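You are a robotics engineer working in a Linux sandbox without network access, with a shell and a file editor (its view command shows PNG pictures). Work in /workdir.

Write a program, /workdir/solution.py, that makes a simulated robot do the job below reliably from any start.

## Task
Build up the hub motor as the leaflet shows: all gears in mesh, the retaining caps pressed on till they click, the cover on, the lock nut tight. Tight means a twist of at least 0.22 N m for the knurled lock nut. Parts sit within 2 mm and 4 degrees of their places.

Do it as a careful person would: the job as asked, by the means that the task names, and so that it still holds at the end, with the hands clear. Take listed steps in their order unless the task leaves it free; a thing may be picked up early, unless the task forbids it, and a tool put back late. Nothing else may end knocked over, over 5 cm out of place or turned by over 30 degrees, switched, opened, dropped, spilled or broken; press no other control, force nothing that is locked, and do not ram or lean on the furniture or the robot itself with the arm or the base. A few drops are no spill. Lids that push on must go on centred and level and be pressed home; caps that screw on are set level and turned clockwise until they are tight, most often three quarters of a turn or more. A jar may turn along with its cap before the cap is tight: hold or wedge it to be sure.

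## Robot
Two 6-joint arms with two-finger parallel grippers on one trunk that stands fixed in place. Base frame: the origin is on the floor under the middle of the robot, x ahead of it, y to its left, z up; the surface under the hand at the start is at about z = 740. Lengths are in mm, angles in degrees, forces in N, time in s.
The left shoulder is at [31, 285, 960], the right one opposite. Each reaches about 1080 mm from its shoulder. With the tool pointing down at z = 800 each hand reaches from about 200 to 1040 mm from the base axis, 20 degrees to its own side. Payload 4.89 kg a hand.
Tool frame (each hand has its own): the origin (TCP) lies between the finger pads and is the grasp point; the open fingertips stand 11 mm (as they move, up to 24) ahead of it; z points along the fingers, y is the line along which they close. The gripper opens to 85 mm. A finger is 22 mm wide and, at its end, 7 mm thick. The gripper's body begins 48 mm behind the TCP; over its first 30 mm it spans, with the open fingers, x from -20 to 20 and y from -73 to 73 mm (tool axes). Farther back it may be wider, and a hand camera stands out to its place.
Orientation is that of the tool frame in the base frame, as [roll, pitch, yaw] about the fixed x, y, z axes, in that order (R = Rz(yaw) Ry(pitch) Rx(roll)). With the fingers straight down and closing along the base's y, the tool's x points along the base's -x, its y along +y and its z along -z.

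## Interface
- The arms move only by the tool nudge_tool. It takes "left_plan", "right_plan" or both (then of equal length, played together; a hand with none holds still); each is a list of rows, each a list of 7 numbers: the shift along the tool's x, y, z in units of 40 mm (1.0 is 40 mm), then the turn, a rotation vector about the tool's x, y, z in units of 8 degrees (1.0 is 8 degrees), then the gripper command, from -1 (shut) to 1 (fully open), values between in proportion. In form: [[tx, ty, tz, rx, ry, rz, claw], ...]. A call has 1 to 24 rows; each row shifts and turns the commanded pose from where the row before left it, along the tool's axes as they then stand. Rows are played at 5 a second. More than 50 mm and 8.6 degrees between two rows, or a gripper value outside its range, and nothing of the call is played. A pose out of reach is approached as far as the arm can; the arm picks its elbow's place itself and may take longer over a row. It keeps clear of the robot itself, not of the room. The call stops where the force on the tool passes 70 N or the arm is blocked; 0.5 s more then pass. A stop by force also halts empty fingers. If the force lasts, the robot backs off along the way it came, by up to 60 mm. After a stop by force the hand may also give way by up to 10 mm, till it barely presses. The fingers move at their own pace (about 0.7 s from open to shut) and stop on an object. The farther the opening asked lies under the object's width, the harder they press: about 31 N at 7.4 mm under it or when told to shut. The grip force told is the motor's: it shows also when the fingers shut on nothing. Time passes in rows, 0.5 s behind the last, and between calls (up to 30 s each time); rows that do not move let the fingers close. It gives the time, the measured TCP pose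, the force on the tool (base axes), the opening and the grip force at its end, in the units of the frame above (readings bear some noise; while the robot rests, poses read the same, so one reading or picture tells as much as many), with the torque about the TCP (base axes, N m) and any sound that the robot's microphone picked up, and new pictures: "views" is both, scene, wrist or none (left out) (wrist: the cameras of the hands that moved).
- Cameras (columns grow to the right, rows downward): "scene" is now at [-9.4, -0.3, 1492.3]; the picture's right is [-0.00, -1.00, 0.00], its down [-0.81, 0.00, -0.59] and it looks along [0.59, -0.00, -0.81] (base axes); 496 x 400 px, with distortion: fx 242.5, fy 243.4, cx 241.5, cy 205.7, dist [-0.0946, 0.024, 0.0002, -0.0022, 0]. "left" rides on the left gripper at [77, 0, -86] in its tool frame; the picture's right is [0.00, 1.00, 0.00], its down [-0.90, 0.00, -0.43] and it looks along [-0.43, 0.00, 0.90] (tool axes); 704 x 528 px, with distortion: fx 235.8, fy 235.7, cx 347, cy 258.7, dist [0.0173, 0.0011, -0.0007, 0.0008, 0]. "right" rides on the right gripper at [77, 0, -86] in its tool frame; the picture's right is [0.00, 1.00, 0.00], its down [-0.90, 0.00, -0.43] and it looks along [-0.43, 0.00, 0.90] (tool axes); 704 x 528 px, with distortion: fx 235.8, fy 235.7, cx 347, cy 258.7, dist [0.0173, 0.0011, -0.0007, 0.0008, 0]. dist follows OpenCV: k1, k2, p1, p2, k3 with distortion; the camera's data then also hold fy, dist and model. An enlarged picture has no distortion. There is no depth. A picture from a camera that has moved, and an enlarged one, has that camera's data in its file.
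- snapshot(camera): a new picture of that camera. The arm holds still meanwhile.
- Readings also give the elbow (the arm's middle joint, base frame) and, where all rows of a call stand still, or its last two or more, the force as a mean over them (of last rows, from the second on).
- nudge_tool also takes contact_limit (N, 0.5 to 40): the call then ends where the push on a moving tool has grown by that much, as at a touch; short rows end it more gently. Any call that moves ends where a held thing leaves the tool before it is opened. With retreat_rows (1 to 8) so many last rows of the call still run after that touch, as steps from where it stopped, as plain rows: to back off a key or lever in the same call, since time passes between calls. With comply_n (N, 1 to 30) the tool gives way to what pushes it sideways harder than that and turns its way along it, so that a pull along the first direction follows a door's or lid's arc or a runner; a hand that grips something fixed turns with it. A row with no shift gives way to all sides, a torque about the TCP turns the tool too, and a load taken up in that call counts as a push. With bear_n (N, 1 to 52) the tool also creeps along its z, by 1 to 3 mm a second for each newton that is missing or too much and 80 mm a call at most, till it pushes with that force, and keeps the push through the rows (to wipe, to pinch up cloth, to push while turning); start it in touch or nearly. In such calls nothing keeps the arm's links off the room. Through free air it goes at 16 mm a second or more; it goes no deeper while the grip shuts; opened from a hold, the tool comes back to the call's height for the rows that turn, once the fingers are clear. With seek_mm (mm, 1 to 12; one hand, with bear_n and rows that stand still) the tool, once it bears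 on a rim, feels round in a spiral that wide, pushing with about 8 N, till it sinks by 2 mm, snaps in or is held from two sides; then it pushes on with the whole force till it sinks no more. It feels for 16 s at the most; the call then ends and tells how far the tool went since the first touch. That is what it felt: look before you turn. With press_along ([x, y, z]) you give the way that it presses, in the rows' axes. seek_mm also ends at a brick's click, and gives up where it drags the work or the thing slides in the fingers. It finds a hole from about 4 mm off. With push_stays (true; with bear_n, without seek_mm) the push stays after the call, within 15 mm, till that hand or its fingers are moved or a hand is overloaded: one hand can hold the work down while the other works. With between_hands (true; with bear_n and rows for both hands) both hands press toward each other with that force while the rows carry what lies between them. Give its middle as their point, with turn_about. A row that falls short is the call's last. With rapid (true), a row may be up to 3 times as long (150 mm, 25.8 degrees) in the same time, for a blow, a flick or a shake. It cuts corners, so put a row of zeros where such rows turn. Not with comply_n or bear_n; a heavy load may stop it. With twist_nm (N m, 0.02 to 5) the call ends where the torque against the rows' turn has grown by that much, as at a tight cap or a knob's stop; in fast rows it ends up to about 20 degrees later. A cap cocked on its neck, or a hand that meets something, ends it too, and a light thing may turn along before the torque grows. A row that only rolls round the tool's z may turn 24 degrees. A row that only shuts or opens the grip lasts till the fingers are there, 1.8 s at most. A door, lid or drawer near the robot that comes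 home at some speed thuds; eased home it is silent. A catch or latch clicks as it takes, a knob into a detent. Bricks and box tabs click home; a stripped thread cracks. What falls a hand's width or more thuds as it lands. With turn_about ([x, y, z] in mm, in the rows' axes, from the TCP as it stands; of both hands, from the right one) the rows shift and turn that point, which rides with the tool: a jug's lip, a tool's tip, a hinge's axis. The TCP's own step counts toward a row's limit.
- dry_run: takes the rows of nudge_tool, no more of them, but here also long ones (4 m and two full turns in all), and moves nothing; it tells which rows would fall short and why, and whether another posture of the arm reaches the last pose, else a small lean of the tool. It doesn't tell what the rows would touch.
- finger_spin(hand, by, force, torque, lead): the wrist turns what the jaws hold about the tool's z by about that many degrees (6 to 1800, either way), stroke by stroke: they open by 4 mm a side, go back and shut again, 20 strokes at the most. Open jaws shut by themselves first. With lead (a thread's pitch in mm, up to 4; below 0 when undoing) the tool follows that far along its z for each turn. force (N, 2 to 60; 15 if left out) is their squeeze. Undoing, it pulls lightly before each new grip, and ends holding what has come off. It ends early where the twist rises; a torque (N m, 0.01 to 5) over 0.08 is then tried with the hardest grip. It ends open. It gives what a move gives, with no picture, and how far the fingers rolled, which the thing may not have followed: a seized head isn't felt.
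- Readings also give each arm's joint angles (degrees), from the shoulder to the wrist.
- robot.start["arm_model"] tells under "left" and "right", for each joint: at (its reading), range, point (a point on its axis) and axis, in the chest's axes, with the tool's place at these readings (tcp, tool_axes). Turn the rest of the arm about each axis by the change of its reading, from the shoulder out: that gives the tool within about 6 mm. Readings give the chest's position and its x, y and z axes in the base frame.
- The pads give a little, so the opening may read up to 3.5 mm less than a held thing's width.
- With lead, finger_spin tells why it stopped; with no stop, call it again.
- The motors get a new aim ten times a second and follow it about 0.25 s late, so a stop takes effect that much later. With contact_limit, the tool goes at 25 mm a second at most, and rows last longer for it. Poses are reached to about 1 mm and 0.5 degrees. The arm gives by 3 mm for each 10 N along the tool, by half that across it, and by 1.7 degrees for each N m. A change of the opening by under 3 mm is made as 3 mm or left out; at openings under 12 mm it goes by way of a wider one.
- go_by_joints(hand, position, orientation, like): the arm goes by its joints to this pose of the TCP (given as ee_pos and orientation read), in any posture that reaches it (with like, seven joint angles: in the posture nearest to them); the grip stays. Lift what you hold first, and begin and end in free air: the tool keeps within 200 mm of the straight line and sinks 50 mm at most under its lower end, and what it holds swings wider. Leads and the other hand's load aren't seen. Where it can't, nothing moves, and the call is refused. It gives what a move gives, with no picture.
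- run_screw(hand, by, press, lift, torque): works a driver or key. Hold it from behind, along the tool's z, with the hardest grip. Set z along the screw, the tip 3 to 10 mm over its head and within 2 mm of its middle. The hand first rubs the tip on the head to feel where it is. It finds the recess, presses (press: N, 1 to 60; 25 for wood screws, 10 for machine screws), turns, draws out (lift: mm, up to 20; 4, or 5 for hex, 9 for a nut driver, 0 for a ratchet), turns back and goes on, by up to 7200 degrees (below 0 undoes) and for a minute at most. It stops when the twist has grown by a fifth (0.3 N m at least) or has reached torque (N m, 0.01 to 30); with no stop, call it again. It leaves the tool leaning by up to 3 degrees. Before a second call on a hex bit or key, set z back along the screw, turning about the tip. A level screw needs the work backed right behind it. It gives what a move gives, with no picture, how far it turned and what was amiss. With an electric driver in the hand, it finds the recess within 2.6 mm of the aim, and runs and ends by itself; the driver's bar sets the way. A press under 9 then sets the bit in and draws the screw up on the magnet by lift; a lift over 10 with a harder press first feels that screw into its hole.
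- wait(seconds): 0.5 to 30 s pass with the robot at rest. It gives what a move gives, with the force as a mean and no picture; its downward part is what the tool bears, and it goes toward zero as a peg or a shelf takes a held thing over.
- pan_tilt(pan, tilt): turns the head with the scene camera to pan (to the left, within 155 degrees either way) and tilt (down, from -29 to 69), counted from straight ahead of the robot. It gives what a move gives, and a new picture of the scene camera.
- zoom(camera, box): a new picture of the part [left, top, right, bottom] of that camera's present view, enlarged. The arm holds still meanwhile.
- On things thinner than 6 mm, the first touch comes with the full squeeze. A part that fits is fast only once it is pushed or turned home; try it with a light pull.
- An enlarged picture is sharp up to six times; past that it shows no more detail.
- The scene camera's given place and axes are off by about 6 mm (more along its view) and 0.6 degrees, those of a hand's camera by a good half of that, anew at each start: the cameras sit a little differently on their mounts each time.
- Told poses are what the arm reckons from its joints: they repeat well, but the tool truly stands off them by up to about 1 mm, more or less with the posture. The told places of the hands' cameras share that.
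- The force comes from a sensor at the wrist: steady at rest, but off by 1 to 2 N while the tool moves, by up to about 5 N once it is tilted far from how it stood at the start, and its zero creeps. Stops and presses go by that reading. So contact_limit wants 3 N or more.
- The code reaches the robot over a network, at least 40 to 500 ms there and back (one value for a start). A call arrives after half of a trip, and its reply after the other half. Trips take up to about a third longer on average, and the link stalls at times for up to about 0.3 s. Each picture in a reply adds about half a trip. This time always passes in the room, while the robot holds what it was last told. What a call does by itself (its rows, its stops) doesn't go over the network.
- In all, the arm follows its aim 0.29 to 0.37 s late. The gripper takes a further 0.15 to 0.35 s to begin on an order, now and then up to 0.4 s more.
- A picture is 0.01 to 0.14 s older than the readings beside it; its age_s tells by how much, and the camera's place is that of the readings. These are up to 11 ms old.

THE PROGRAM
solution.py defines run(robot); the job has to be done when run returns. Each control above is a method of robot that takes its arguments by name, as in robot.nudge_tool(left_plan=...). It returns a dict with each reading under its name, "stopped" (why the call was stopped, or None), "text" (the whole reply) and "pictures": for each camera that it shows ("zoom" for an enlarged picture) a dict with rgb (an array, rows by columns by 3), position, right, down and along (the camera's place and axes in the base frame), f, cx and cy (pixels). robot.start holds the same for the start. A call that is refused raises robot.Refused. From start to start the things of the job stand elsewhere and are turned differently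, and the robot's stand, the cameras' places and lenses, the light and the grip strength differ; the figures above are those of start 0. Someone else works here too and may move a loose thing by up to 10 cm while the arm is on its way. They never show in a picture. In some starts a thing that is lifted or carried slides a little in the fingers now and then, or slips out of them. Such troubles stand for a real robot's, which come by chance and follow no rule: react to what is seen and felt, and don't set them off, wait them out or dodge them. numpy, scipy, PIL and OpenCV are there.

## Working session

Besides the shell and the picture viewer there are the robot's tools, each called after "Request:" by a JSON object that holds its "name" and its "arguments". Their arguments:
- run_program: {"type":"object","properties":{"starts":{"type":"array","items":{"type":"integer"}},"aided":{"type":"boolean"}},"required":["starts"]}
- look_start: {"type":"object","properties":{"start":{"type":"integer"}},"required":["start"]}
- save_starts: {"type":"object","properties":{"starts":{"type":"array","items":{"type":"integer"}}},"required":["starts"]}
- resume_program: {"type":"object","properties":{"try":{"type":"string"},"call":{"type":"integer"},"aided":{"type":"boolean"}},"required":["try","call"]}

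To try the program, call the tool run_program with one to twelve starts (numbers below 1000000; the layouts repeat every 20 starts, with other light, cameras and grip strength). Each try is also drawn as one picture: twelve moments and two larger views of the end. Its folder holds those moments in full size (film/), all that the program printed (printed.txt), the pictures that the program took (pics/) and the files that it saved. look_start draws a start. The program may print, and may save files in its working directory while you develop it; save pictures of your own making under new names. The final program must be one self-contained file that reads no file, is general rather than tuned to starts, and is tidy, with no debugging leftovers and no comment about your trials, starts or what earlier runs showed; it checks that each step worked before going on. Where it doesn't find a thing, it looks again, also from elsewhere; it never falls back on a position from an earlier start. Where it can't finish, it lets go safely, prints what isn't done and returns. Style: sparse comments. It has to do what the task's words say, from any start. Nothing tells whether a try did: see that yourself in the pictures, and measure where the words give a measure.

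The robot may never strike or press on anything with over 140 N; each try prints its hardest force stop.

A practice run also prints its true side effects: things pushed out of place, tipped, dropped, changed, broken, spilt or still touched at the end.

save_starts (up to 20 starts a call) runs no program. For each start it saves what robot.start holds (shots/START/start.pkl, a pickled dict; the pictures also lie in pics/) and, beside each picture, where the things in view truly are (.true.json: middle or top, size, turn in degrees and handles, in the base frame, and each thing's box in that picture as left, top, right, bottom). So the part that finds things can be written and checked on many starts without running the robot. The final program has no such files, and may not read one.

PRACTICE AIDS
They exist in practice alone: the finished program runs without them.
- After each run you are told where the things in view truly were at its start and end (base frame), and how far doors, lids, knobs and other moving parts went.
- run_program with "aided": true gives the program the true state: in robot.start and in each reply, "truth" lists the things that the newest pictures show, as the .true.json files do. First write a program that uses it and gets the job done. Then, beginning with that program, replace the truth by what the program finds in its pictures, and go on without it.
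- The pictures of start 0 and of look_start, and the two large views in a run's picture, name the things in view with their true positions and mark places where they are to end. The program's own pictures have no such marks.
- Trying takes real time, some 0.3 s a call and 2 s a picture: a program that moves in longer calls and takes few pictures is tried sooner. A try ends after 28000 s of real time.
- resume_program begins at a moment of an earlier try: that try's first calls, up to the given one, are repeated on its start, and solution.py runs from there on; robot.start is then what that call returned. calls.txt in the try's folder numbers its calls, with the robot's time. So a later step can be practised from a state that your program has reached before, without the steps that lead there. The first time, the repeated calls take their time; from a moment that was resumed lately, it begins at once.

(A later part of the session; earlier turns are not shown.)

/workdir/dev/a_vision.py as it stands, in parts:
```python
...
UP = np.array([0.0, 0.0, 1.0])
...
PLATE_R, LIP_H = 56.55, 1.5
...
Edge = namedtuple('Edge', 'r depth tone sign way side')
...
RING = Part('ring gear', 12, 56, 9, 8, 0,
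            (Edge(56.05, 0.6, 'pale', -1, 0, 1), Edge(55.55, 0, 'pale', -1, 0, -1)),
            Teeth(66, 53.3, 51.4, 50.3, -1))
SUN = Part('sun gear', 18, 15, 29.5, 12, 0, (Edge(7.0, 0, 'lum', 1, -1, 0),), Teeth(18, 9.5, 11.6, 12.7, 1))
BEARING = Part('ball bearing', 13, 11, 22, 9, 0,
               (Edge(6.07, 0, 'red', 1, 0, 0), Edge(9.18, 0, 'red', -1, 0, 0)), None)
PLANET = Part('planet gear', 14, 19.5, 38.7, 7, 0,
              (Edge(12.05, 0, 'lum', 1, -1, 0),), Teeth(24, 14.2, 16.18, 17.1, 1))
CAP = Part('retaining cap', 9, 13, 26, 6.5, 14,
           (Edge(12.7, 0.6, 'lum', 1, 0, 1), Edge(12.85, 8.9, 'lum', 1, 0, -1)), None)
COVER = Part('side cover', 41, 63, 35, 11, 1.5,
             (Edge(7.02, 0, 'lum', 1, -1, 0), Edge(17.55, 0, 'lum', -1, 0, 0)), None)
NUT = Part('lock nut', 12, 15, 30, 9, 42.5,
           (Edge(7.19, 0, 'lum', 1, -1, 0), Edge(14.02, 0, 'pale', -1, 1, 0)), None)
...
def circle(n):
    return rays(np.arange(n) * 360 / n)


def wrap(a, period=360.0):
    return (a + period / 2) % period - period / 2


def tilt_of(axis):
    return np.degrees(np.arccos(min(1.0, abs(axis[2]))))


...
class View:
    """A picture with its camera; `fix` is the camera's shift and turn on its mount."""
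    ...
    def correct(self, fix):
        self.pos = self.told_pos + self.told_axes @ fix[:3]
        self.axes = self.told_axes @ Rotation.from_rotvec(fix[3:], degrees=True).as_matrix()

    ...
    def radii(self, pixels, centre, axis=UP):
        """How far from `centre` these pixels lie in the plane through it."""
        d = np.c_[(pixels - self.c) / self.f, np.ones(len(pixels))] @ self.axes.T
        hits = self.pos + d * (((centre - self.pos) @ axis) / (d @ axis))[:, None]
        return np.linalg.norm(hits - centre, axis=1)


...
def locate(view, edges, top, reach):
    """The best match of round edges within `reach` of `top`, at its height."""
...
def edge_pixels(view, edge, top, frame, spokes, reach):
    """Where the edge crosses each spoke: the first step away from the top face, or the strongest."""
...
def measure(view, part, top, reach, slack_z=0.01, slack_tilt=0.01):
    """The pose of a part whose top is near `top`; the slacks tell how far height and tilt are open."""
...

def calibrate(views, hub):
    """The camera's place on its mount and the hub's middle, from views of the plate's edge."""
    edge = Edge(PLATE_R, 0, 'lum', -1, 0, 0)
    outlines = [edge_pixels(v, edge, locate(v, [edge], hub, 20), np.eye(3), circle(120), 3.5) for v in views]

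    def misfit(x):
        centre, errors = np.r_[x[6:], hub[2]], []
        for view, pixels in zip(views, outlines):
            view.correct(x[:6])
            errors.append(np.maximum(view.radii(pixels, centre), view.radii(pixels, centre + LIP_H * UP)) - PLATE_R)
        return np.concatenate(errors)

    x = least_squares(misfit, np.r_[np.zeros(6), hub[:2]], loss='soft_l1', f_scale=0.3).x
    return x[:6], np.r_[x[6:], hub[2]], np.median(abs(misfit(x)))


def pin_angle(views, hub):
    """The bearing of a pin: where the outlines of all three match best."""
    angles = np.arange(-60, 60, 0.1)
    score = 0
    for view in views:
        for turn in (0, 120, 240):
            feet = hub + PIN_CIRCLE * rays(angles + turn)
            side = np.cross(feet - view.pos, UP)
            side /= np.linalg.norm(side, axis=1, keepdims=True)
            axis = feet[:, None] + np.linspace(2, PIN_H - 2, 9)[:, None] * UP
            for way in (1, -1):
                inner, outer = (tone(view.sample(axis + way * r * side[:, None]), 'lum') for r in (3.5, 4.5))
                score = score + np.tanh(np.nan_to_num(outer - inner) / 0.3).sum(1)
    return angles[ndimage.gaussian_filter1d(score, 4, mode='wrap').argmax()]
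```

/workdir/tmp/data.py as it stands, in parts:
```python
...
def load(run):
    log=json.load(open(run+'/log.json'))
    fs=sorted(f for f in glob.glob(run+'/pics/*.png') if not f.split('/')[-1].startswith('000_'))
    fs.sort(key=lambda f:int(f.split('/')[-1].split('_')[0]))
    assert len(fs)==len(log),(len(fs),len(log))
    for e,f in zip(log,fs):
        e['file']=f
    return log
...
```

```bash
cd /workdir; cat dev/base0.py; cat dev/t4.py; cat tmp/data.py; cat tmp/det2.py; cat tmp/cal.py
```

```text
import numpy as np, cv2, pickle
from scipy.spatial.transform import Rotation as Rot

def down(yaw=0.0, pitch=0.0):
    return Rot.from_euler('z', yaw, degrees=True).as_matrix() @ Rot.from_euler('y', pitch, degrees=True).as_matrix() @ np.diag([-1.,1,-1])

class Arm:
    def __init__(s, robot, side):
        s.robot, s.side = robot, side
        s.claw = 1.0
        s.take(robot.start)
    def take(s, r):
        s.r = r
        s.p = np.array(r[s.side+'_ee_pos'], float)
        s.R = Rot.from_euler('xyz', r[s.side+'_orientation'], degrees=True).as_matrix()
        s.f = np.array(r[s.side+'_ft_force'])
        s.opening = r[s.side+'_opening']
        return r
    def rows(s, p, R=None, step=45., turn=8., n=1):
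        R = s.R if R is None else R
        p = np.array(p, float)
        rv = Rot.from_matrix(s.R.T @ R).as_rotvec(degrees=True)
        n = int(max(n, np.ceil(np.linalg.norm(p - s.p)/step), np.ceil(np.linalg.norm(rv)/turn)))
        d = (p - s.p)/n
        out = []; Rc = s.R
        for i in range(n):
            out.append(list(Rc.T @ d/40) + list(rv/n/8) + [s.claw])
            Rc = Rc @ Rot.from_rotvec(rv/n, degrees=True).as_matrix()
        return [[float(v) for v in r] for r in out]
    def play(s, rows, **kw):
        for i in range(0, len(rows), 24):
            r = s.take(s.robot.nudge_tool(**{s.side+'_plan': rows[i:i+24]}, **kw))
            if r['stopped']: print('stopped', r['stopped']); break
        return r
    def go(s, p, R=None, step=45., n=1, **kw):
        return s.play(s.rows(p, R, step, n=n), **kw)
    def grip(s, mm, n=2):
        s.claw = float(np.clip(mm/42.5-1, -1, 1))
        return s.play([[0,0,0,0,0,0,s.claw]]*n)
    def cam(s):
        c = s.p + s.R @ np.array([77,0,-86.])
        A = s.R @ np.array([[0,1,0],[-.9026,0,-.4306],[-.4306,0,.9026]]).T
        return c, A
    def zoom_at(s, P, half):
        c, A = s.cam()
        q = A.T @ (np.array(P,float)-c)
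        u, v = 347+235.8*q[0]/q[2], 258.7+235.8*q[1]/q[2]
        h = max(44, half*235.8/q[2]); w = h*4/3
        u = np.clip(u, w, 704-w); v = np.clip(v, h, 528-h)
        r = s.robot.zoom(camera=s.side, box=[int(u-w), int(v-h), int(u+w), int(v+h)])
        return r['pictures']['zoom']
    def aim(s, P, dist, R):
        A = R @ np.array([[0,1,0],[-.9026,0,-.4306],[-.4306,0,.9026]]).T
        c = np.array(P,float) - A[:,2]*dist
        return c - R @ np.array([77,0,-86.])
import json
LOG=[]
def find_hub(v):
    res=3.
    im=v.plan(300,900,-400,400,803,res).astype('f4')
    L=np.log(im.mean(2)+8)
    a=np.arange(24)*np.pi/12
    def sh(r,t): return np.roll(L,(-int(round(r*np.cos(t)/res)),-int(round(r*np.sin(t)/res))),(0,1))
    D=np.stack([sh(51,t)-sh(62,t) for t in a])
    S=np.sort(D,0)[2:12].mean(0)
    i,j=np.unravel_index(S.argmax(),S.shape)
    return np.array([300+i*res,-400+j*res,803.]),S.max()
def run(robot):
    truth=robot.start['truth']
    hub=max([find_hub(View(p)) for p in robot.start['pictures'].values()],key=lambda t:t[1])[0]
    A={s:Arm(robot,s) for s in ('left','right')}
    def log(a,tag,**k):
        LOG.append(dict(tag=tag,side=a.side,p=a.p.tolist(),R=a.R.tolist(),op=a.opening,**k))
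    for s,sg in (('left',1),('right',-1)):
        a=A[s]; a.go([a.p[0],a.p[1],1060]); a.go([450,sg*450,1060],down())
    for s,sg in (('left',1),('right',-1)):
        a=A[s]
        for dx in (-110,70):
            a.go([hub[0]+dx,hub[1]+sg*200,1060],down())
            r=robot.zoom(camera=s,box=[160,30,544,318]); log(a,'survey',truth=r.get('truth'))
        n=-sg*30
        for yaw,d in ((n,(0,0,170)),(n,(50,0,130)),(n,(0,60,130)),(n,(0,-60,130)),(n,(0,0,95)),(n+90,(0,0,95)),(n,None),(n-90,(0,0,95))):
            if d is None: a.go(a.p,down(yaw)); continue
            a.go(hub+d,down(yaw)); a.zoom_at(hub+[0,0,15],72); log(a,'hub',hub=hub.tolist())
        a.go(a.p,down(n)); a.grip(0,4)
        a.go([hub[0],hub[1],900],down(n))
        a.go([hub[0],hub[1],870],down(n),step=2,contact_limit=4); print('axle touch',a.p)
        a.go([hub[0],hub[1],930],down(n)); a.grip(85,1)
        seen=set()
        for t in truth:
            c=np.array(t['centre'])
            if t['name'] in ('battery cell','leaflet'): continue
            if (t['name'] in ('ring gear','sun gear','side cover','knurled lock nut'))!=(s=='left'): continue
            if t['name'] in seen and t['name']!='retaining cap': continue
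            seen.add(t['name'])
            a.go([c[0],c[1],930],down(0))
            r=robot.zoom(camera=s,box=[171,60,523,324]); log(a,'near',truth=r.get('truth'),name=t['name'])
            big=t['size'][0]>60
            top=np.array([c[0],c[1],t['foot_top_z'][1]])
            if np.hypot(*(c-hub)[:2])>170 or c[0]<hub[0]:
                a.go(top+[0,0,70 if big else 45],down(0))
            else:
                a.go(top+[0,0,70],down(0))
            a.zoom_at(top,75 if big else 28); log(a,'part',name=t['name'],top=top.tolist(),yaw=t['yaw'])
            a.go([c[0],c[1],930],down(0))
        a.go([450,sg*450,1060],down())
    json.dump(LOG,open('log.json','w'))
import json,glob,cv2,numpy as np
def load(run):
    log=json.load(open(run+'/log.json'))
    fs=sorted(f for f in glob.glob(run+'/pics/*.png') if not f.split('/')[-1].startswith('000_'))
    fs.sort(key=lambda f:int(f.split('/')[-1].split('_')[0]))
    assert len(fs)==len(log),(len(fs),len(log))
    for e,f in zip(log,fs):
        e['file']=f
    return log
def pic(e):
    p=json.load(open(e['file'][:-4]+'.json')); p['rgb']=cv2.imread(e['file'])[:,:,::-1].copy(); return p
def sheet(ims,cols,out):
    ims=list(ims)
    h=max(i.shape[0] for i in ims); w=max(i.shape[1] for i in ims)
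    ims=[np.pad(i,((0,h-i.shape[0]),(0,w-i.shape[1]),(0,0))) for i in ims]
    while len(ims)%cols: ims.append(ims[0]*0)
    cv2.imwrite(out,np.vstack([np.hstack(ims[i:i+cols]) for i in range(0,len(ims),cols)])[:,:,::-1])
import sys; sys.path[:0]=['dev','tmp']
from a_vision import *; from data import *
import pickle,time
np.set_printoptions(suppress=True,linewidth=200,precision=2)
NAMES={p.name:p for p in (RING,SUN,BEARING,PLANET,CAP,COVER)}; NAMES['knurled lock nut']=NUT
cal=pickle.load(open('tmp/cal.pkl','rb'))
TP={k:[] for k in NAMES.values()};FP={k:[] for k in NAMES.values()}
for run in sorted(glob.glob('runs/006_*')):
    log=load(run)
    for side in ('left','right'):
        V=[View(pic(e)) for e in log if e['tag']=='hub' and e['side']==side]
        t0=time.time();fix,hub,err=calibrate(V,np.r_[[e for e in log if e['tag']=='hub'][0]['hub'][:2],cal[run,side][1][2]])
        print(run,side,fix,hub,round(err,2),round(pin_angle(V,hub),2),round(time.time()-t0,2))
    feet=[]
    for e in log:
        if e['tag'] not in('survey','near'): continue
        v=View(pic(e),cal[run,e['side']][0]); p=np.array(e['p']); hub=cal[run,e['side']][1]
        t0=time.time()
        D,inview,foot=spot_parts(v,p+[15,0,0],(270,380) if e['tag']=='survey' else (180,220),hub); dt=time.time()-t0
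        feet+=foot
        used=set()
        for t in e['truth']:
            if t['name'] not in NAMES: continue
            k=NAMES[t['name']]; c=np.array(t['centre'])
            m=[(d[2],np.linalg.norm(d[1]-c[:2]),i) for i,d in enumerate(D) if d[0]==k and np.linalg.norm(d[1]-c[:2])<9]
            used|={q[2] for q in m}
            if inview(Sighting(k,c[:2],1)):
                TP[k].append(max(m)[:2] if m else (0,0))
                if not m or max(m)[0]<.5: print('weak',k.name,c,m[:1],e['file'],(c-hub)[:2])
        for i,d in enumerate(D):
            if i not in used:
                near=[t['name'] for t in e['truth'] if np.linalg.norm(d[1]-t['centre'][:2])<15]
                FP[d[0]].append((round(d[2],2),near[0] if near else (d[1]-hub[:2]).round().tolist(),e['file'][9:-9]))
    feet=np.array(feet); b=np.floor(feet[:,1]/60)
    print({int(k*60):(int(feet[b==k,0].min()),int(np.median(feet[b==k,0]))) for k in np.unique(b)})
print(dt)
for k in TP:
    print(k.name,len(TP[k]),np.percentile(TP[k],[0,10,50,100],axis=0).T.ravel(),'FP',len(FP[k]),sorted(FP[k],key=lambda q:-q[0])[:5])
import sys; sys.path[:0]=['dev','tmp']
from v1 import *; from data import *
import pickle,re
def rough(v,c):
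    res=1.; h=90
    im=v.plan(c[0]-h,c[0]+h,c[1]-h,c[1]+h,c[2],res).astype('f4')
    L=cv2.GaussianBlur(np.log(im.mean(2)+8),(0,0),1)
    a=np.arange(48)*np.pi/24
    D=np.stack([L[h-18+int(round(54*np.cos(t))):,h-18+int(round(54*np.sin(t))):][:37,:37]-L[h-18+int(round(60*np.cos(t))):,h-18+int(round(60*np.sin(t))):][:37,:37] for t in a])
    S=np.clip(D,0,.6).mean(0); i,j=np.unravel_index(S.argmax(),S.shape)
    return c+[i-18,j-18,0]
def plate_edge(v,c,reach):
    a=np.arange(120)*np.pi/60; u=np.c_[np.cos(a),np.sin(a),0*a]
    r=57+np.arange(-reach,reach+.01,.15)
    I=v.sample(c+u[:,None]*r[None,:,None]).mean(2)
    g=np.nan_to_num(I[:,:-2]-I[:,2:]); k=np.clip(g.argmax(1),1,g.shape[1]-2); i=np.arange(len(k))
    a0,b,c0=g[i,k-1],g[i,k],g[i,k+1]
    s=np.clip((a0-c0)/(2*np.minimum(a0-2*b+c0,-1e-6)),-1,1)
    rr=r[k+1]+.15*s; ok=b>.4*np.median(b)
    return v.project(c+u*rr[:,None])[ok]
out={}
for run in sorted(glob.glob('runs/006_*')):
    log=load(run)
    zs=[float(l.replace(']','').split()[-1]) for l in open(run+'/printed.txt') if l.startswith('axle')]
    for side,zt in zip(('left','right'),zs):
        E=[e for e in log if e['tag']=='hub' and e['side']==side]
        V=[View(pic(e)) for e in E]; z=zt-23.8-55
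        c=np.array(E[0]['hub']); c[2]=z
        U=[plate_edge(v,rough(v,c),4) for v in V]
        def res(x,geo=None,sep=False):
            r0,r1,h=geo if geo is not None else x[8:11]; o=[]
            for v,uv in zip(V,U):
                v.correct(np.r_[x[:6],x[11:12]])
                o.append(np.maximum(np.linalg.norm(v.onto(uv,z)[:,:2]-x[6:8],axis=1)-r0,np.linalg.norm(v.onto(uv,z+h)[:,:2]-x[6:8],axis=1)-r0))
            return o if sep else np.concatenate(o)
        x=np.r_[np.zeros(6),c[:2],57,57,2,0]
        f=lambda x:np.r_[res(x),x[9]-57,x[11]*FW]
        for FW in (0.01,100):
            x=least_squares(f,x,loss='soft_l1',f_scale=.1).x
            o=res(x,sep=True)
            print(run[5:],side,x.round(2),'med',[round(float(np.median(abs(q))),2) for q in o])
        out[run,side]=(x[:6],np.r_[x[6:8],z])
pickle.dump(out,open('tmp/cal.pkl','wb'))
```

View /workdir/start0/pics/000_scene.png

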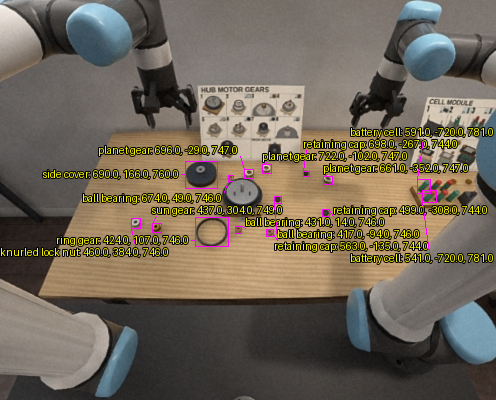

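```bash
cd /workdir; ls runs/006_start0 runs/006_start0/pics | head -100; cat runs/006_start0/printed.txt | tail; python3 -c "
import json
t=json.load(open('shots/0/pics/000_scene.true.json'))
print(json.dumps(t)[:5000])
"; nproc
```

```text
runs/006_start0:
calls.txt
film
film.png
log.json
pics
printed.txt
solution.py

runs/006_start0/pics:
000_left.json
000_left.png
000_right.json
000_right.png
000_scene.json
000_scene.png
007_zoom.json
007_zoom.png
009_zoom.json
009_zoom.png
012_zoom.json
012_zoom.png
014_zoom.json
014_zoom.png
016_zoom.json
016_zoom.png
019_zoom.json
019_zoom.png
021_zoom.json
021_zoom.png
024_zoom.json
024_zoom.png
028_zoom.json
028_zoom.png
038_zoom.json
038_zoom.png
041_zoom.json
041_zoom.png
044_zoom.json
044_zoom.png
047_zoom.json
047_zoom.png
050_zoom.json
050_zoom.png
053_zoom.json
053_zoom.png
056_zoom.json
056_zoom.png
059_zoom.json
059_zoom.png
064_zoom.json
064_zoom.png
066_zoom.json
066_zoom.png
068_zoom.json
068_zoom.png
071_zoom.json
071_zoom.png
073_zoom.json
073_zoom.png
075_zoom.json
075_zoom.png
078_zoom.json
078_zoom.png
080_zoom.json
080_zoom.png
084_zoom.json
084_zoom.png
094_zoom.json
094_zoom.png
097_zoom.json
097_zoom.png
100_zoom.json
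100_zoom.png
103_zoom.json
103_zoom.png
106_zoom.json
106_zoom.png
108_zoom.json
108_zoom.png
112_zoom.json
112_zoom.png
114_zoom.json
114_zoom.png
118_zoom.json
118_zoom.png
120_zoom.json
120_zoom.png
stopped stopped in row 11 (left hand): the force on the tool changed by as much as was asked; the commanded pose now lies on the row's line, as far along as the tool got
axle touch [ 5.555e+02 -6.000e-01  8.819e+02]
stopped stopped in row 12 (right hand): the force on the tool changed by as much as was asked; the commanded pose now lies on the row's line, as far along as the tool got
axle touch [ 5.552e+02 -7.000e-01  8.817e+02]
{"time_s": 0.0, "things": [{"name": "ring gear", "centre": [424.0, 107.0, 746.0], "size": [112.0, 112.0, 12.0], "yaw": -1.0, "tilt": 0, "foot_top_z": [740.0, 752.0], "box": [195, 217, 228, 246]}, {"name": "sun gear", "centre": [437.0, 304.0, 749.0], "size": [30.0, 29.0, 18.0], "yaw": 56.0, "tilt": 0, "foot_top_z": [740.0, 758.0], "box": [152, 223, 161, 232]}, {"name": "ball bearing", "centre": [674.0, 49.0, 746.0], "size": [22.0, 22.0, 13.0], "yaw": 106.0, "tilt": 0, "foot_top_z": [740.0, 753.0], "box": [228, 175, 233, 181]}, {"name": "planet gear", "centre": [661.0, -352.0, 747.0], "size": [39.0, 39.0, 14.0], "yaw": -86.0, "tilt": 0, "foot_top_z": [740.0, 754.0], "box": [323, 176, 332, 184]}, {"name": "ball bearing", "centre": [431.0, 14.0, 746.0], "size": [22.0, 22.0, 13.0], "yaw": -29.0, "tilt": 0, "foot_top_z": [740.0, 753.0], "box": [235, 226, 241, 233]}, {"name": "planet gear", "centre": [722.0, -102.0, 747.0], "size": [39.0, 39.0, 14.0], "yaw": -79.0, "tilt": 0, "foot_top_z": [740.0, 754.0], "box": [262, 164, 271, 173]}, {"name": "ball bearing", "centre": [417.0, -94.0, 746.0], "size": [22.0, 22.0, 13.0], "yaw": 53.0, "tilt": 0, "foot_top_z":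 [740.0, 753.0], "box": [266, 229, 273, 236]}, {"name": "planet gear", "centre": [696.0, -29.0, 747.0], "size": [39.0, 39.0, 14.0], "yaw": 156.0, "tilt": 0, "foot_top_z": [740.0, 754.0], "box": [244, 169, 253, 178]}, {"name": "side cover", "centre": [690.0, 166.0, 760.0], "size": [126.0, 126.0, 41.0], "yaw": -89.0, "tilt": 0, "foot_top_z": [740.0, 781.0], "box": [185, 161, 217, 188]}, {"name": "retaining cap", "centre": [499.0, -308.0, 744.0], "size": [26.0, 26.0, 9.0], "yaw": 130.0, "tilt": 0, "foot_top_z": [740.0, 749.0], "box": [322, 209, 329, 216]}, {"name": "retaining cap", "centre": [563.0, -135.0, 744.0], "size": [26.0, 26.0, 9.0], "yaw": -41.0, "tilt": 0, "foot_top_z": [740.0, 749.0], "box": [274, 196, 281, 203]}, {"name": "retaining cap", "centre": [698.0, -267.0, 744.0], "size": [26.0, 26.0, 9.0], "yaw": -16.0, "tilt": 0, "foot_top_z": [740.0, 749.0], "box": [303, 171, 309, 176]}, {"name": "knurled lock nut", "centre": [460.0, 384.0, 746.0], "size": [30.0, 30.0, 12.0], "yaw": 40.0, "tilt": 0, "foot_top_z": [740.0, 752.0], "box": [131, 218, 140, 228]}, {"name": "battery cell", "centre": [591.0, -720.0, 781.0], "size": [21.0, 21.0, 70.0], "yaw": -90.0, "tilt": 180, "foot_top_z": [746.0, 816.0], "box": [417, 179, 430, 193]}, {"name": "battery cell", "centre": [541.0, -720.0, 781.0], "size": [21.0, 21.0, 70.0], "yaw": -90.0, "tilt": 0, "foot_top_z": [746.0, 816.0], "box": [422, 190, 436, 202]}]}
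2
```

```bash
cd /workdir; cat tmp/grid.py; ls runs/002_start0/pics runs/003_start0/pics runs/004_start0/pics runs/005_start0/pics | grep png | head -80; P=runs/006_start0/pics; python3 tmp/grid.py tmp/a.png 3 0.7 $P/007_zoom.png $P/012_zoom.png $P/021_zoom.png $P/038_zoom.png $P/041_zoom.png $P/053_zoom.png $P/059_zoom.png $P/097_zoom.png $P/108_zoom.png
```

```text
import sys,cv2,numpy as np
out=sys.argv[1]; cols=int(sys.argv[2]); sc=float(sys.argv[3]); fs=sys.argv[4:]
ims=[]
for f in fs:
    im=cv2.imread(f); im=cv2.resize(im,(int(704*sc),int(528*sc)),interpolation=cv2.INTER_AREA)
    cv2.putText(im,f.split('/')[-1][:-4],(4,14),0,0.45,(0,255,255),1)
    ims.append(im)
while len(ims)%cols: ims.append(ims[0]*0)
cv2.imwrite(out,np.vstack([np.hstack(ims[i:i+cols]) for i in range(0,len(ims),cols)]))
000_left.png
000_right.png
000_scene.png
001_zoom.png
002_zoom.png
003_zoom.png
004_zoom.png
005_zoom.png
006_zoom.png
000_left.png
000_right.png
000_scene.png
004_zoom.png
006_left.png
010_zoom.png
015_zoom.png
020_zoom.png
025_zoom.png
029_zoom.png
034_zoom.png
039_zoom.png
044_zoom.png
049_zoom.png
054_left.png
055_zoom.png
056_zoom.png
057_zoom.png
058_zoom.png
000_left.png
000_right.png
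000_scene.png
030_zoom.png
036_zoom.png
043_zoom.png
049_zoom.png
055_zoom.png
062_zoom.png
068_zoom.png
074_zoom.png
080_zoom.png
000_left.png
000_right.png
000_scene.png
048_zoom.png
052_zoom.png
056_zoom.png
059_zoom.png
063_zoom.png
067_zoom.png
```

View /workdir/tmp/a.png

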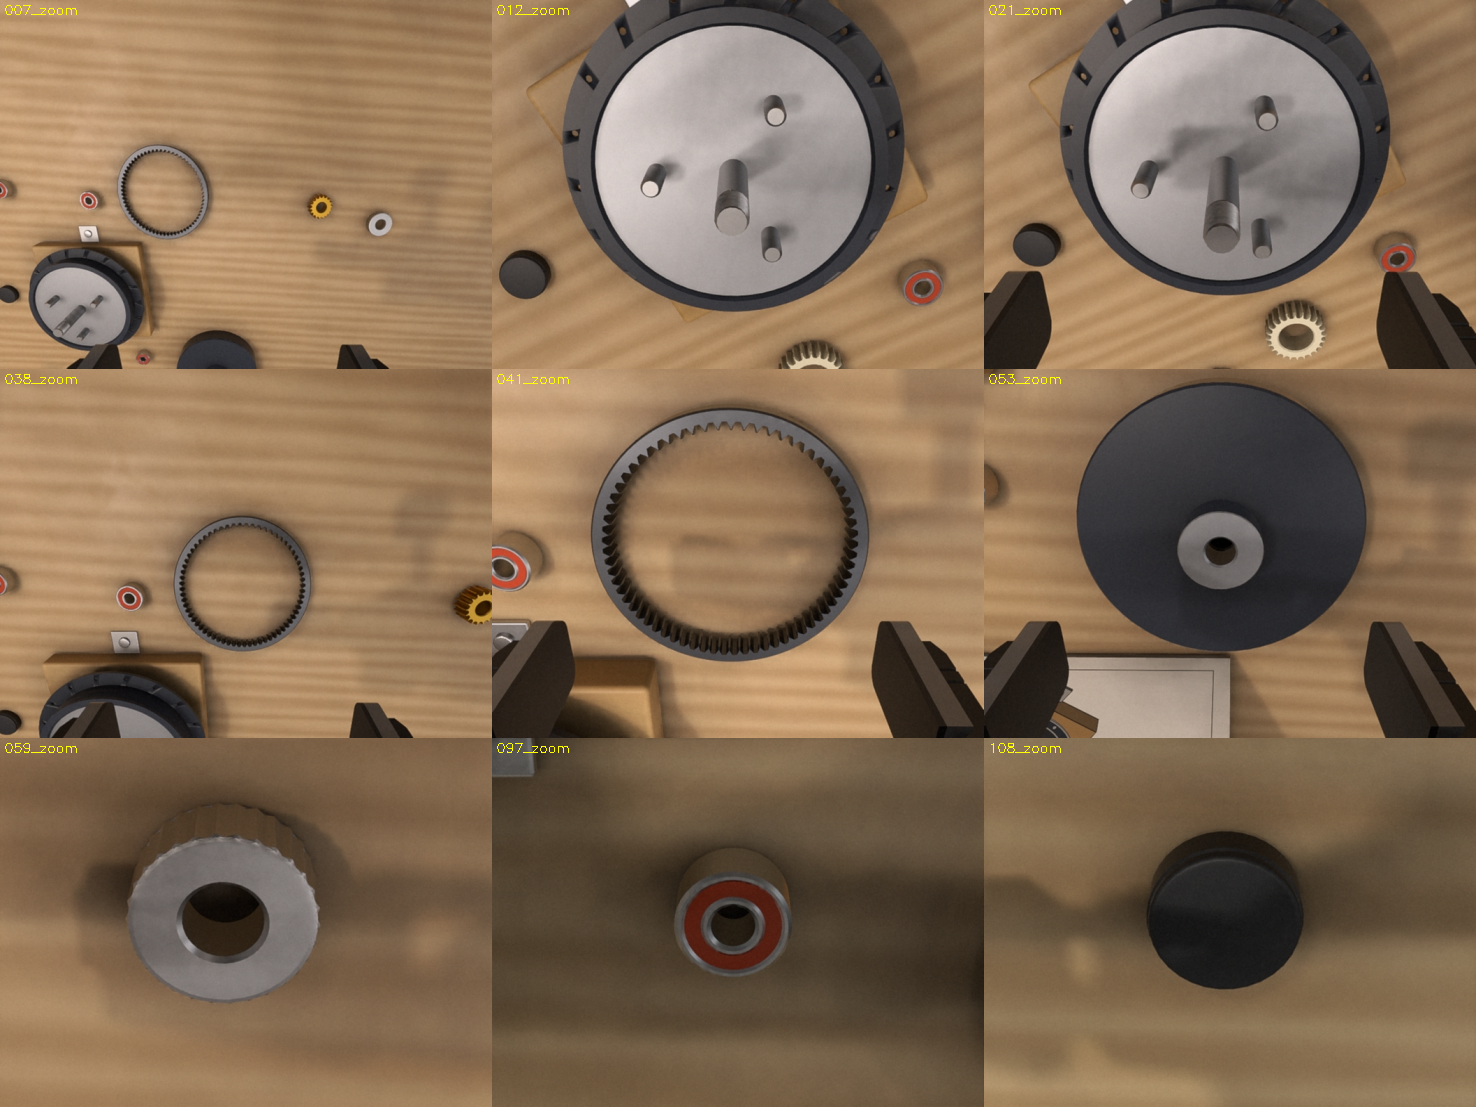

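```bash
cd /workdir; P=runs/002_start0/pics; python3 tmp/grid.py tmp/a.png 2 1.0 $P/001_zoom.png $P/002_zoom.png $P/003_zoom.png $P/004_zoom.png
```

```text
(no output)
```

View /workdir/tmp/a.png

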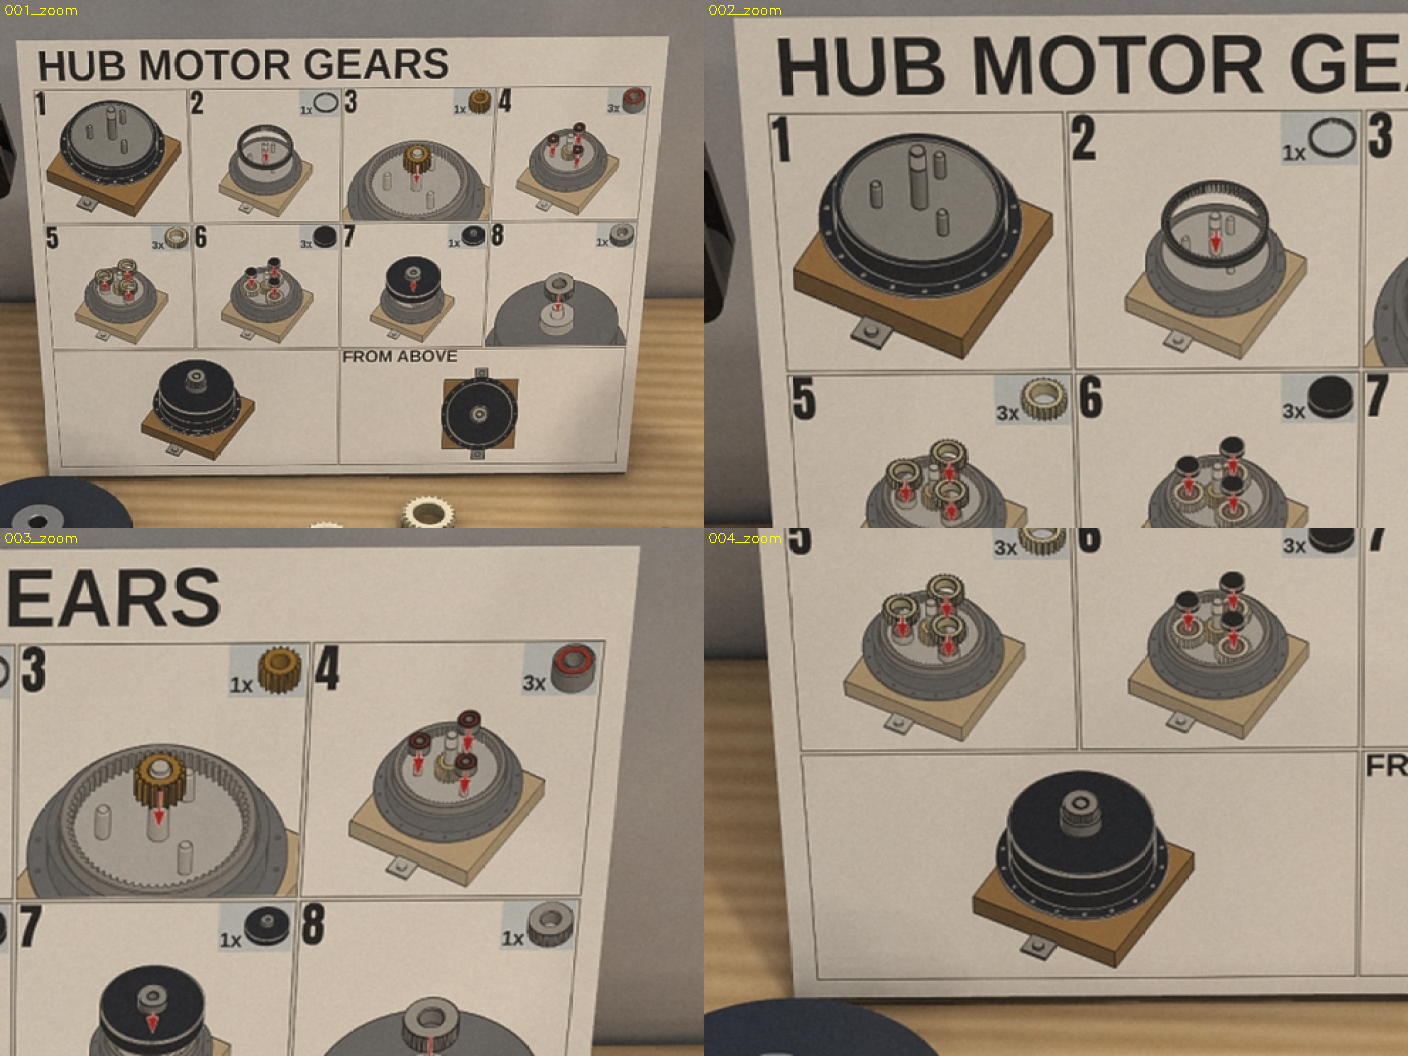

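```bash
cd /workdir; python3 - <<'E'
s=open('dev/a_vision.py').read()
old=s[s.index('def calibrate('):s.index('def pin_angle')]
new='''def calibrate(views, hub):
    """The camera's place on its mount, the hub's middle and the misfit, from views of the plate's edge."""
    def misfit(x):
        centre, errors = np.r_[x[6:], hub[2]], []
        for view, pixels in zip(views, outlines):
            view.correct(x[:6])
            errors.append(np.maximum(view.radii(pixels, centre), view.radii(pixels, centre + LIP_H * UP)) - PLATE_R)
        return np.concatenate(errors)

    edge = Edge(PLATE_R, 0, 'lum', -1, 0, 0)
    x = np.r_[np.zeros(6), hub[:2]]
    for reach, window in ((20, 8), (8, 4), (4, 2)):
        outlines = [edge_pixels(v, edge, locate(v, [edge], hub, reach), np.eye(3), circle(120), window) for v in views]
        x = least_squares(misfit, x, loss='soft_l1', f_scale=0.2).x
        hub, error = np.r_[x[6:], hub[2]], np.median(abs(misfit(x)))
    return x[:6], hub, error


'''
open('dev/a_vision.py','w').write(s.replace(old,new))
E
cat > tmp/cal3.py <<'E'
import sys; sys.path[:0]=['dev','tmp']
from a_vision import *; from data import *
import pickle,time
np.set_printoptions(suppress=True,linewidth=200,precision=2)
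NAMES={p.name:p for p in (RING,SUN,BEARING,PLANET,CAP,COVER)}; NAMES['knurled lock nut']=NUT
cal=pickle.load(open('tmp/cal.pkl','rb'))
out={}
for run in sorted(glob.glob('runs/006_*')):
    log=load(run)
    for side in ('left','right'):
        V=[View(pic(e)) for e in log if e['tag']=='hub' and e['side']==side]
        t0=time.time();fix,hub,err=calibrate(V,np.r_[[e for e in log if e['tag']=='hub'][0]['hub'][:2],cal[run,side][1][2]])
        out[run,side]=fix,hub
        print(run,side,fix,hub,round(err,2),round(pin_angle(V,hub),2),round(time.time()-t0,2), cal[run,side][0]-fix)
pickle.dump(out,open('tmp/cal3.pkl','wb'))
R={}
for run in sorted(glob.glob('runs/006_*')):
    for e in load(run):
        if e['tag']!='part': continue
        k=NAMES[e['name']]; fix,hub=out[run,e['side']]
        v=View(pic(e),fix); top=np.r_[e['top'][:2],hub[2]-63+k.height]
        t0=time.time();a=measure(v,k,top+[2,-2,0],8); dt=time.time()-t0
        b=measure(v,k,top+[2,-2,1],8,5,5)
        R.setdefault(k.name,[]).append(np.r_[a.top-top,a.support,wrap(a.phase-e['yaw'],360/k.teeth.n) if k.teeth else 0,b.top-a.top,tilt_of(b.axis),b.support,dt])
for k in R:
    print(k); print(np.array(R[k]))
E
python3 tmp/cal3.py
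```

```text
runs/006_start0 left [ 4.87  0.93  0.3   0.22 -0.2  -0.05] [555.72   0.03 803.1 ] 0.09 -0.1 0.3 [-0.11 -0.09 -0.86 -0.06  0.03  0.01]
runs/006_start0 right [ 1.03 -0.27 -8.36  0.16  0.01  0.35] [557.01   0.2  802.9 ] 0.08 -0.1 0.3 [-0.06  0.49 -0.3   0.09  0.01  0.02]
runs/006_start1 left [ 2.82  0.79 -0.3   0.17 -0.04 -0.2 ] [655.72 -49.75 802.8 ] 0.07 0.1 0.29 [ 0.06  0.01 -0.04 -0.01 -0.02  0.01]
runs/006_start1 right [ 0.1  -1.4   0.98 -0.04 -0.41  0.25] [656.13 -50.89 802.9 ] 0.15 -0.1 0.28 [-0.04 -0.21 -0.53 -0.07  0.01 -0.05]
runs/006_start16 left [-1.96  0.95 -1.75  0.13  0.3  -0.11] [555.8  -51.19 803.4 ] 0.11 0.0 0.3 [-0.02 -0.02 -0.28 -0.02  0.01  0.01]
runs/006_start16 right [ 2.51 -1.53 -2.47  0.02  0.01  0.42] [556.39 -49.43 803.  ] 0.11 0.0 0.3 [ 0.12 -0.23 -0.81 -0.08 -0.03 -0.03]
runs/006_start2 left [0.2  0.89 0.73 0.24 0.37 0.09] [556.26  -0.41 803.2 ] 0.11 0.3 0.3 [ 0.09 -0.14 -0.76 -0.06 -0.02  0.03]
runs/006_start2 right [-3.65 -1.5   6.6  -0.47 -0.06  0.01] [555.57  -0.29 802.4 ] 0.11 0.0 0.28 [-0.13 -0.15 -1.06 -0.07  0.02  0.02]
runs/006_start5 left [ 1.18  3.68 -0.62 -0.01  0.11 -0.13] [655.86 -48.82 803.1 ] 0.07 0.1 0.28 [ 0.01 -0.04 -0.2  -0.02 -0.    0.01]
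runs/006_start5 right [ 1.28  2.51  7.88 -0.09 -0.1   0.37] [654.68 -48.56 802.6 ] 0.11 0.1 0.28 [ 0.18 -0.24 -0.7  -0.09 -0.05 -0.03]
runs/006_start9 left [-1.45  0.75 -2.51 -0.09  0.11 -0.25] [555.29  49.67 803.2 ] 0.07 0.0 0.29 [-0.04 -0.08 -0.46 -0.04  0.01  0.01]
runs/006_start9 right [-3.68 -1.87 -3.45 -0.11 -0.12 -0.18] [556.19  49.01 803.2 ] 0.08 0.0 0.27 [ 0.01 -0.35 -0.5  -0.1  -0.   -0.02]
ring gear
[[-0.22  0.06 -0.    0.55 -0.08  0.01  0.01 -0.11  0.44  0.8   0.03]
 [ 0.23  0.65  0.07  0.8  -0.14 -0.08  0.01  0.17  0.07  0.84  0.02]
 [ 0.24 -1.22 -0.    0.52 -0.17  0.    0.01 -0.01  0.44  0.78  0.03]
 [ 0.36 -0.64 -0.08  0.53  0.68  0.08  0.04 -0.48  0.41  0.67  0.03]
 [-0.14  0.59 -0.    0.76  0.36  0.04 -0.   -0.11  0.16  0.84  0.02]
 [-0.47 -0.78 -0.    0.72  0.16  0.02  0.01 -0.46  0.28  0.8   0.03]]
sun gear
[[  0.98  -0.05  -0.     0.98  -0.29  -0.06   0.01   0.11   0.74   0.97   0.02]
 [ -0.55   0.11  -0.     1.    -0.44   0.13  -0.    -0.21   0.48   1.     0.01]
 [ -3.29   4.94   0.     0.38   3.19 -13.34  -1.62  24.32  10.54   0.33   0.02]
 [  0.67  -0.56  -0.     0.91   0.36   0.3    0.01  -0.64   1.19   0.97   0.02]
 [  0.21   0.89  -0.     0.99  -0.03   0.13  -0.    -0.23   0.62   0.99   0.02]
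 [ -0.82  -1.03  -0.     0.99  -0.43   0.19   0.    -0.35   0.34   0.99   0.02]]
side cover
[[-0.17  0.09  0.    0.65  0.   -0.3   0.04  0.6   0.33  0.68  0.02]
 [ 0.01 -0.1   0.    0.83  0.   -0.01 -0.01  0.    0.3   0.82  0.02]
 [ 0.02 -1.31  0.    0.78  0.   -0.3   0.01  0.85  1.6   0.72  0.02]
 [ 0.64 -0.24 -0.    0.58  0.    0.07  0.   -0.14  0.02  0.58  0.02]
 [-0.37  0.76 -0.    0.71  0.    0.01 -0.    0.11  0.66  0.72  0.03]
 [-1.12 -0.38 -0.    0.79  0.   -0.05 -0.01  0.28  1.21  0.76  0.02]]
lock nut
[[ 0.42  0.06 -0.    0.85  0.    0.22 -0.02 -0.33  0.47  0.84  0.02]
 [-0.02  0.54 -0.    0.84  0.    0.47 -0.01 -0.76  0.44  0.86  0.02]
 [ 1.12 -1.89 -0.    0.71  0.   -0.73  0.08  1.47  2.17  0.65  0.02]
 [ 1.21 -0.99 -0.    0.9   0.    0.75 -0.02 -1.23  0.27  0.86  0.02]
 [ 0.65  1.06 -0.    0.84  0.    0.47 -0.02 -0.79  0.32  0.84  0.02]
 [ 0.28 -0.35 -0.    0.78  0.   -0.2  -0.01  0.37  1.23  0.77  0.02]]
ball bearing
[[ 0.53 -0.55 -0.    1.    0.    0.73 -0.   -1.49  1.    0.99  0.02]
 [ 0.54 -1.17 -0.    1.    0.    0.42  0.01 -0.7   0.62  1.    0.02]
 [ 1.36 -0.35 -0.    0.98  0.    0.31 -0.01 -0.53  0.73  0.99  0.02]
 [-4.75 -0.75  0.    0.    0.   -0.5   0.    1.    0.    0.    0.01]
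 [-1.64  0.52 -0.    1.    0.    0.58 -0.01 -1.02  0.59  1.    0.02]
 [ 5.   -5.5   0.    0.    0.   -0.75  0.    1.    0.    0.    0.01]]
planet gear
[[ 1.72 -0.28 -0.    0.88 -0.45  1.23  0.31 -2.96  4.7   0.63  0.01]
 [ 0.85 -1.18 -0.    0.93 -0.05  0.04  0.   -0.08  0.07  0.93  0.02]
 [ 1.15  0.2   0.    0.88 -0.34 -0.06 -0.01  0.1   0.37  0.88  0.02]
 [ 0.1   0.56  0.    0.83 -0.49 -0.24 -0.01  0.45  0.66  0.83  0.02]
 [-0.3   0.31 -0.    0.93 -0.21  0.06 -0.01 -0.11  0.23  0.93  0.02]
 [ 0.63 -0.66 -0.    0.95 -0.35  0.21  0.   -0.33  0.21  0.93  0.02]]
retaining cap
[[  1.73  -0.4   -0.     0.99   0.     0.09  -0.05  -0.14   0.45   0.99   0.02]
 [  1.54  -0.13  -0.     0.94   0.     0.28  -0.07  -0.65   0.76   0.95   0.02]
 [  1.65   0.32  -0.     0.99   0.     0.16  -0.04  -0.31   0.43   0.99   0.01]
 [  0.53  -0.42  -0.     1.     0.     0.13  -0.06  -0.29   0.73   0.98   0.02]
 [ -0.05  -0.31  -0.     0.98   0.     0.16  -0.07  -0.41   0.92   0.98   0.02]
 [  0.3   -1.03  -0.     0.94   0.     0.19  -0.    -0.35   0.19   0.94   0.02]
 [  1.31   0.29   0.     0.92   0.    -0.09  -0.09   0.12   1.14   0.94   0.02]
 [  1.17   0.49  -0.     0.98   0.     0.1    0.04  -0.27   0.74   0.95   0.02]
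 [  0.66   0.15  -0.     0.92   0.     0.09   0.11  -0.43   2.04   0.92   0.02]
 [ -0.39  -0.07  -0.     0.97   0.     0.09   0.01  -0.32   0.93   0.97   0.02]
 [ -0.36   0.1   -0.     0.97   0.     0.07   0.02  -0.19   0.39   0.95   0.02]
 [ -0.19  -0.36   0.     0.97   0.    -0.18   0.     0.22   0.54   0.97   0.02]
 [ -0.54   0.59  -0.     0.97   0.     0.18  -0.08  -0.45   1.06   0.95   0.02]
 [  4.53  -9.32   0.     0.21   0.   -38.89   7.3   83.24   2.81   0.19   0.02]
 [ -0.6    1.06   0.     0.98   0.    -0.01  -0.1   -0.07   1.11   0.97   0.02]
 [  0.39  -0.56  -0.     0.98   0.     0.29  -0.01  -0.6    0.47   0.95   0.02]
 [  0.53  -0.94  -0.     0.98   0.     0.33   0.04  -0.64   0.59   0.97   0.02]
 [  0.5   -0.74  -0.     0.95   0.     0.62  -0.01  -1.06   0.48   0.98   0.02]]
```

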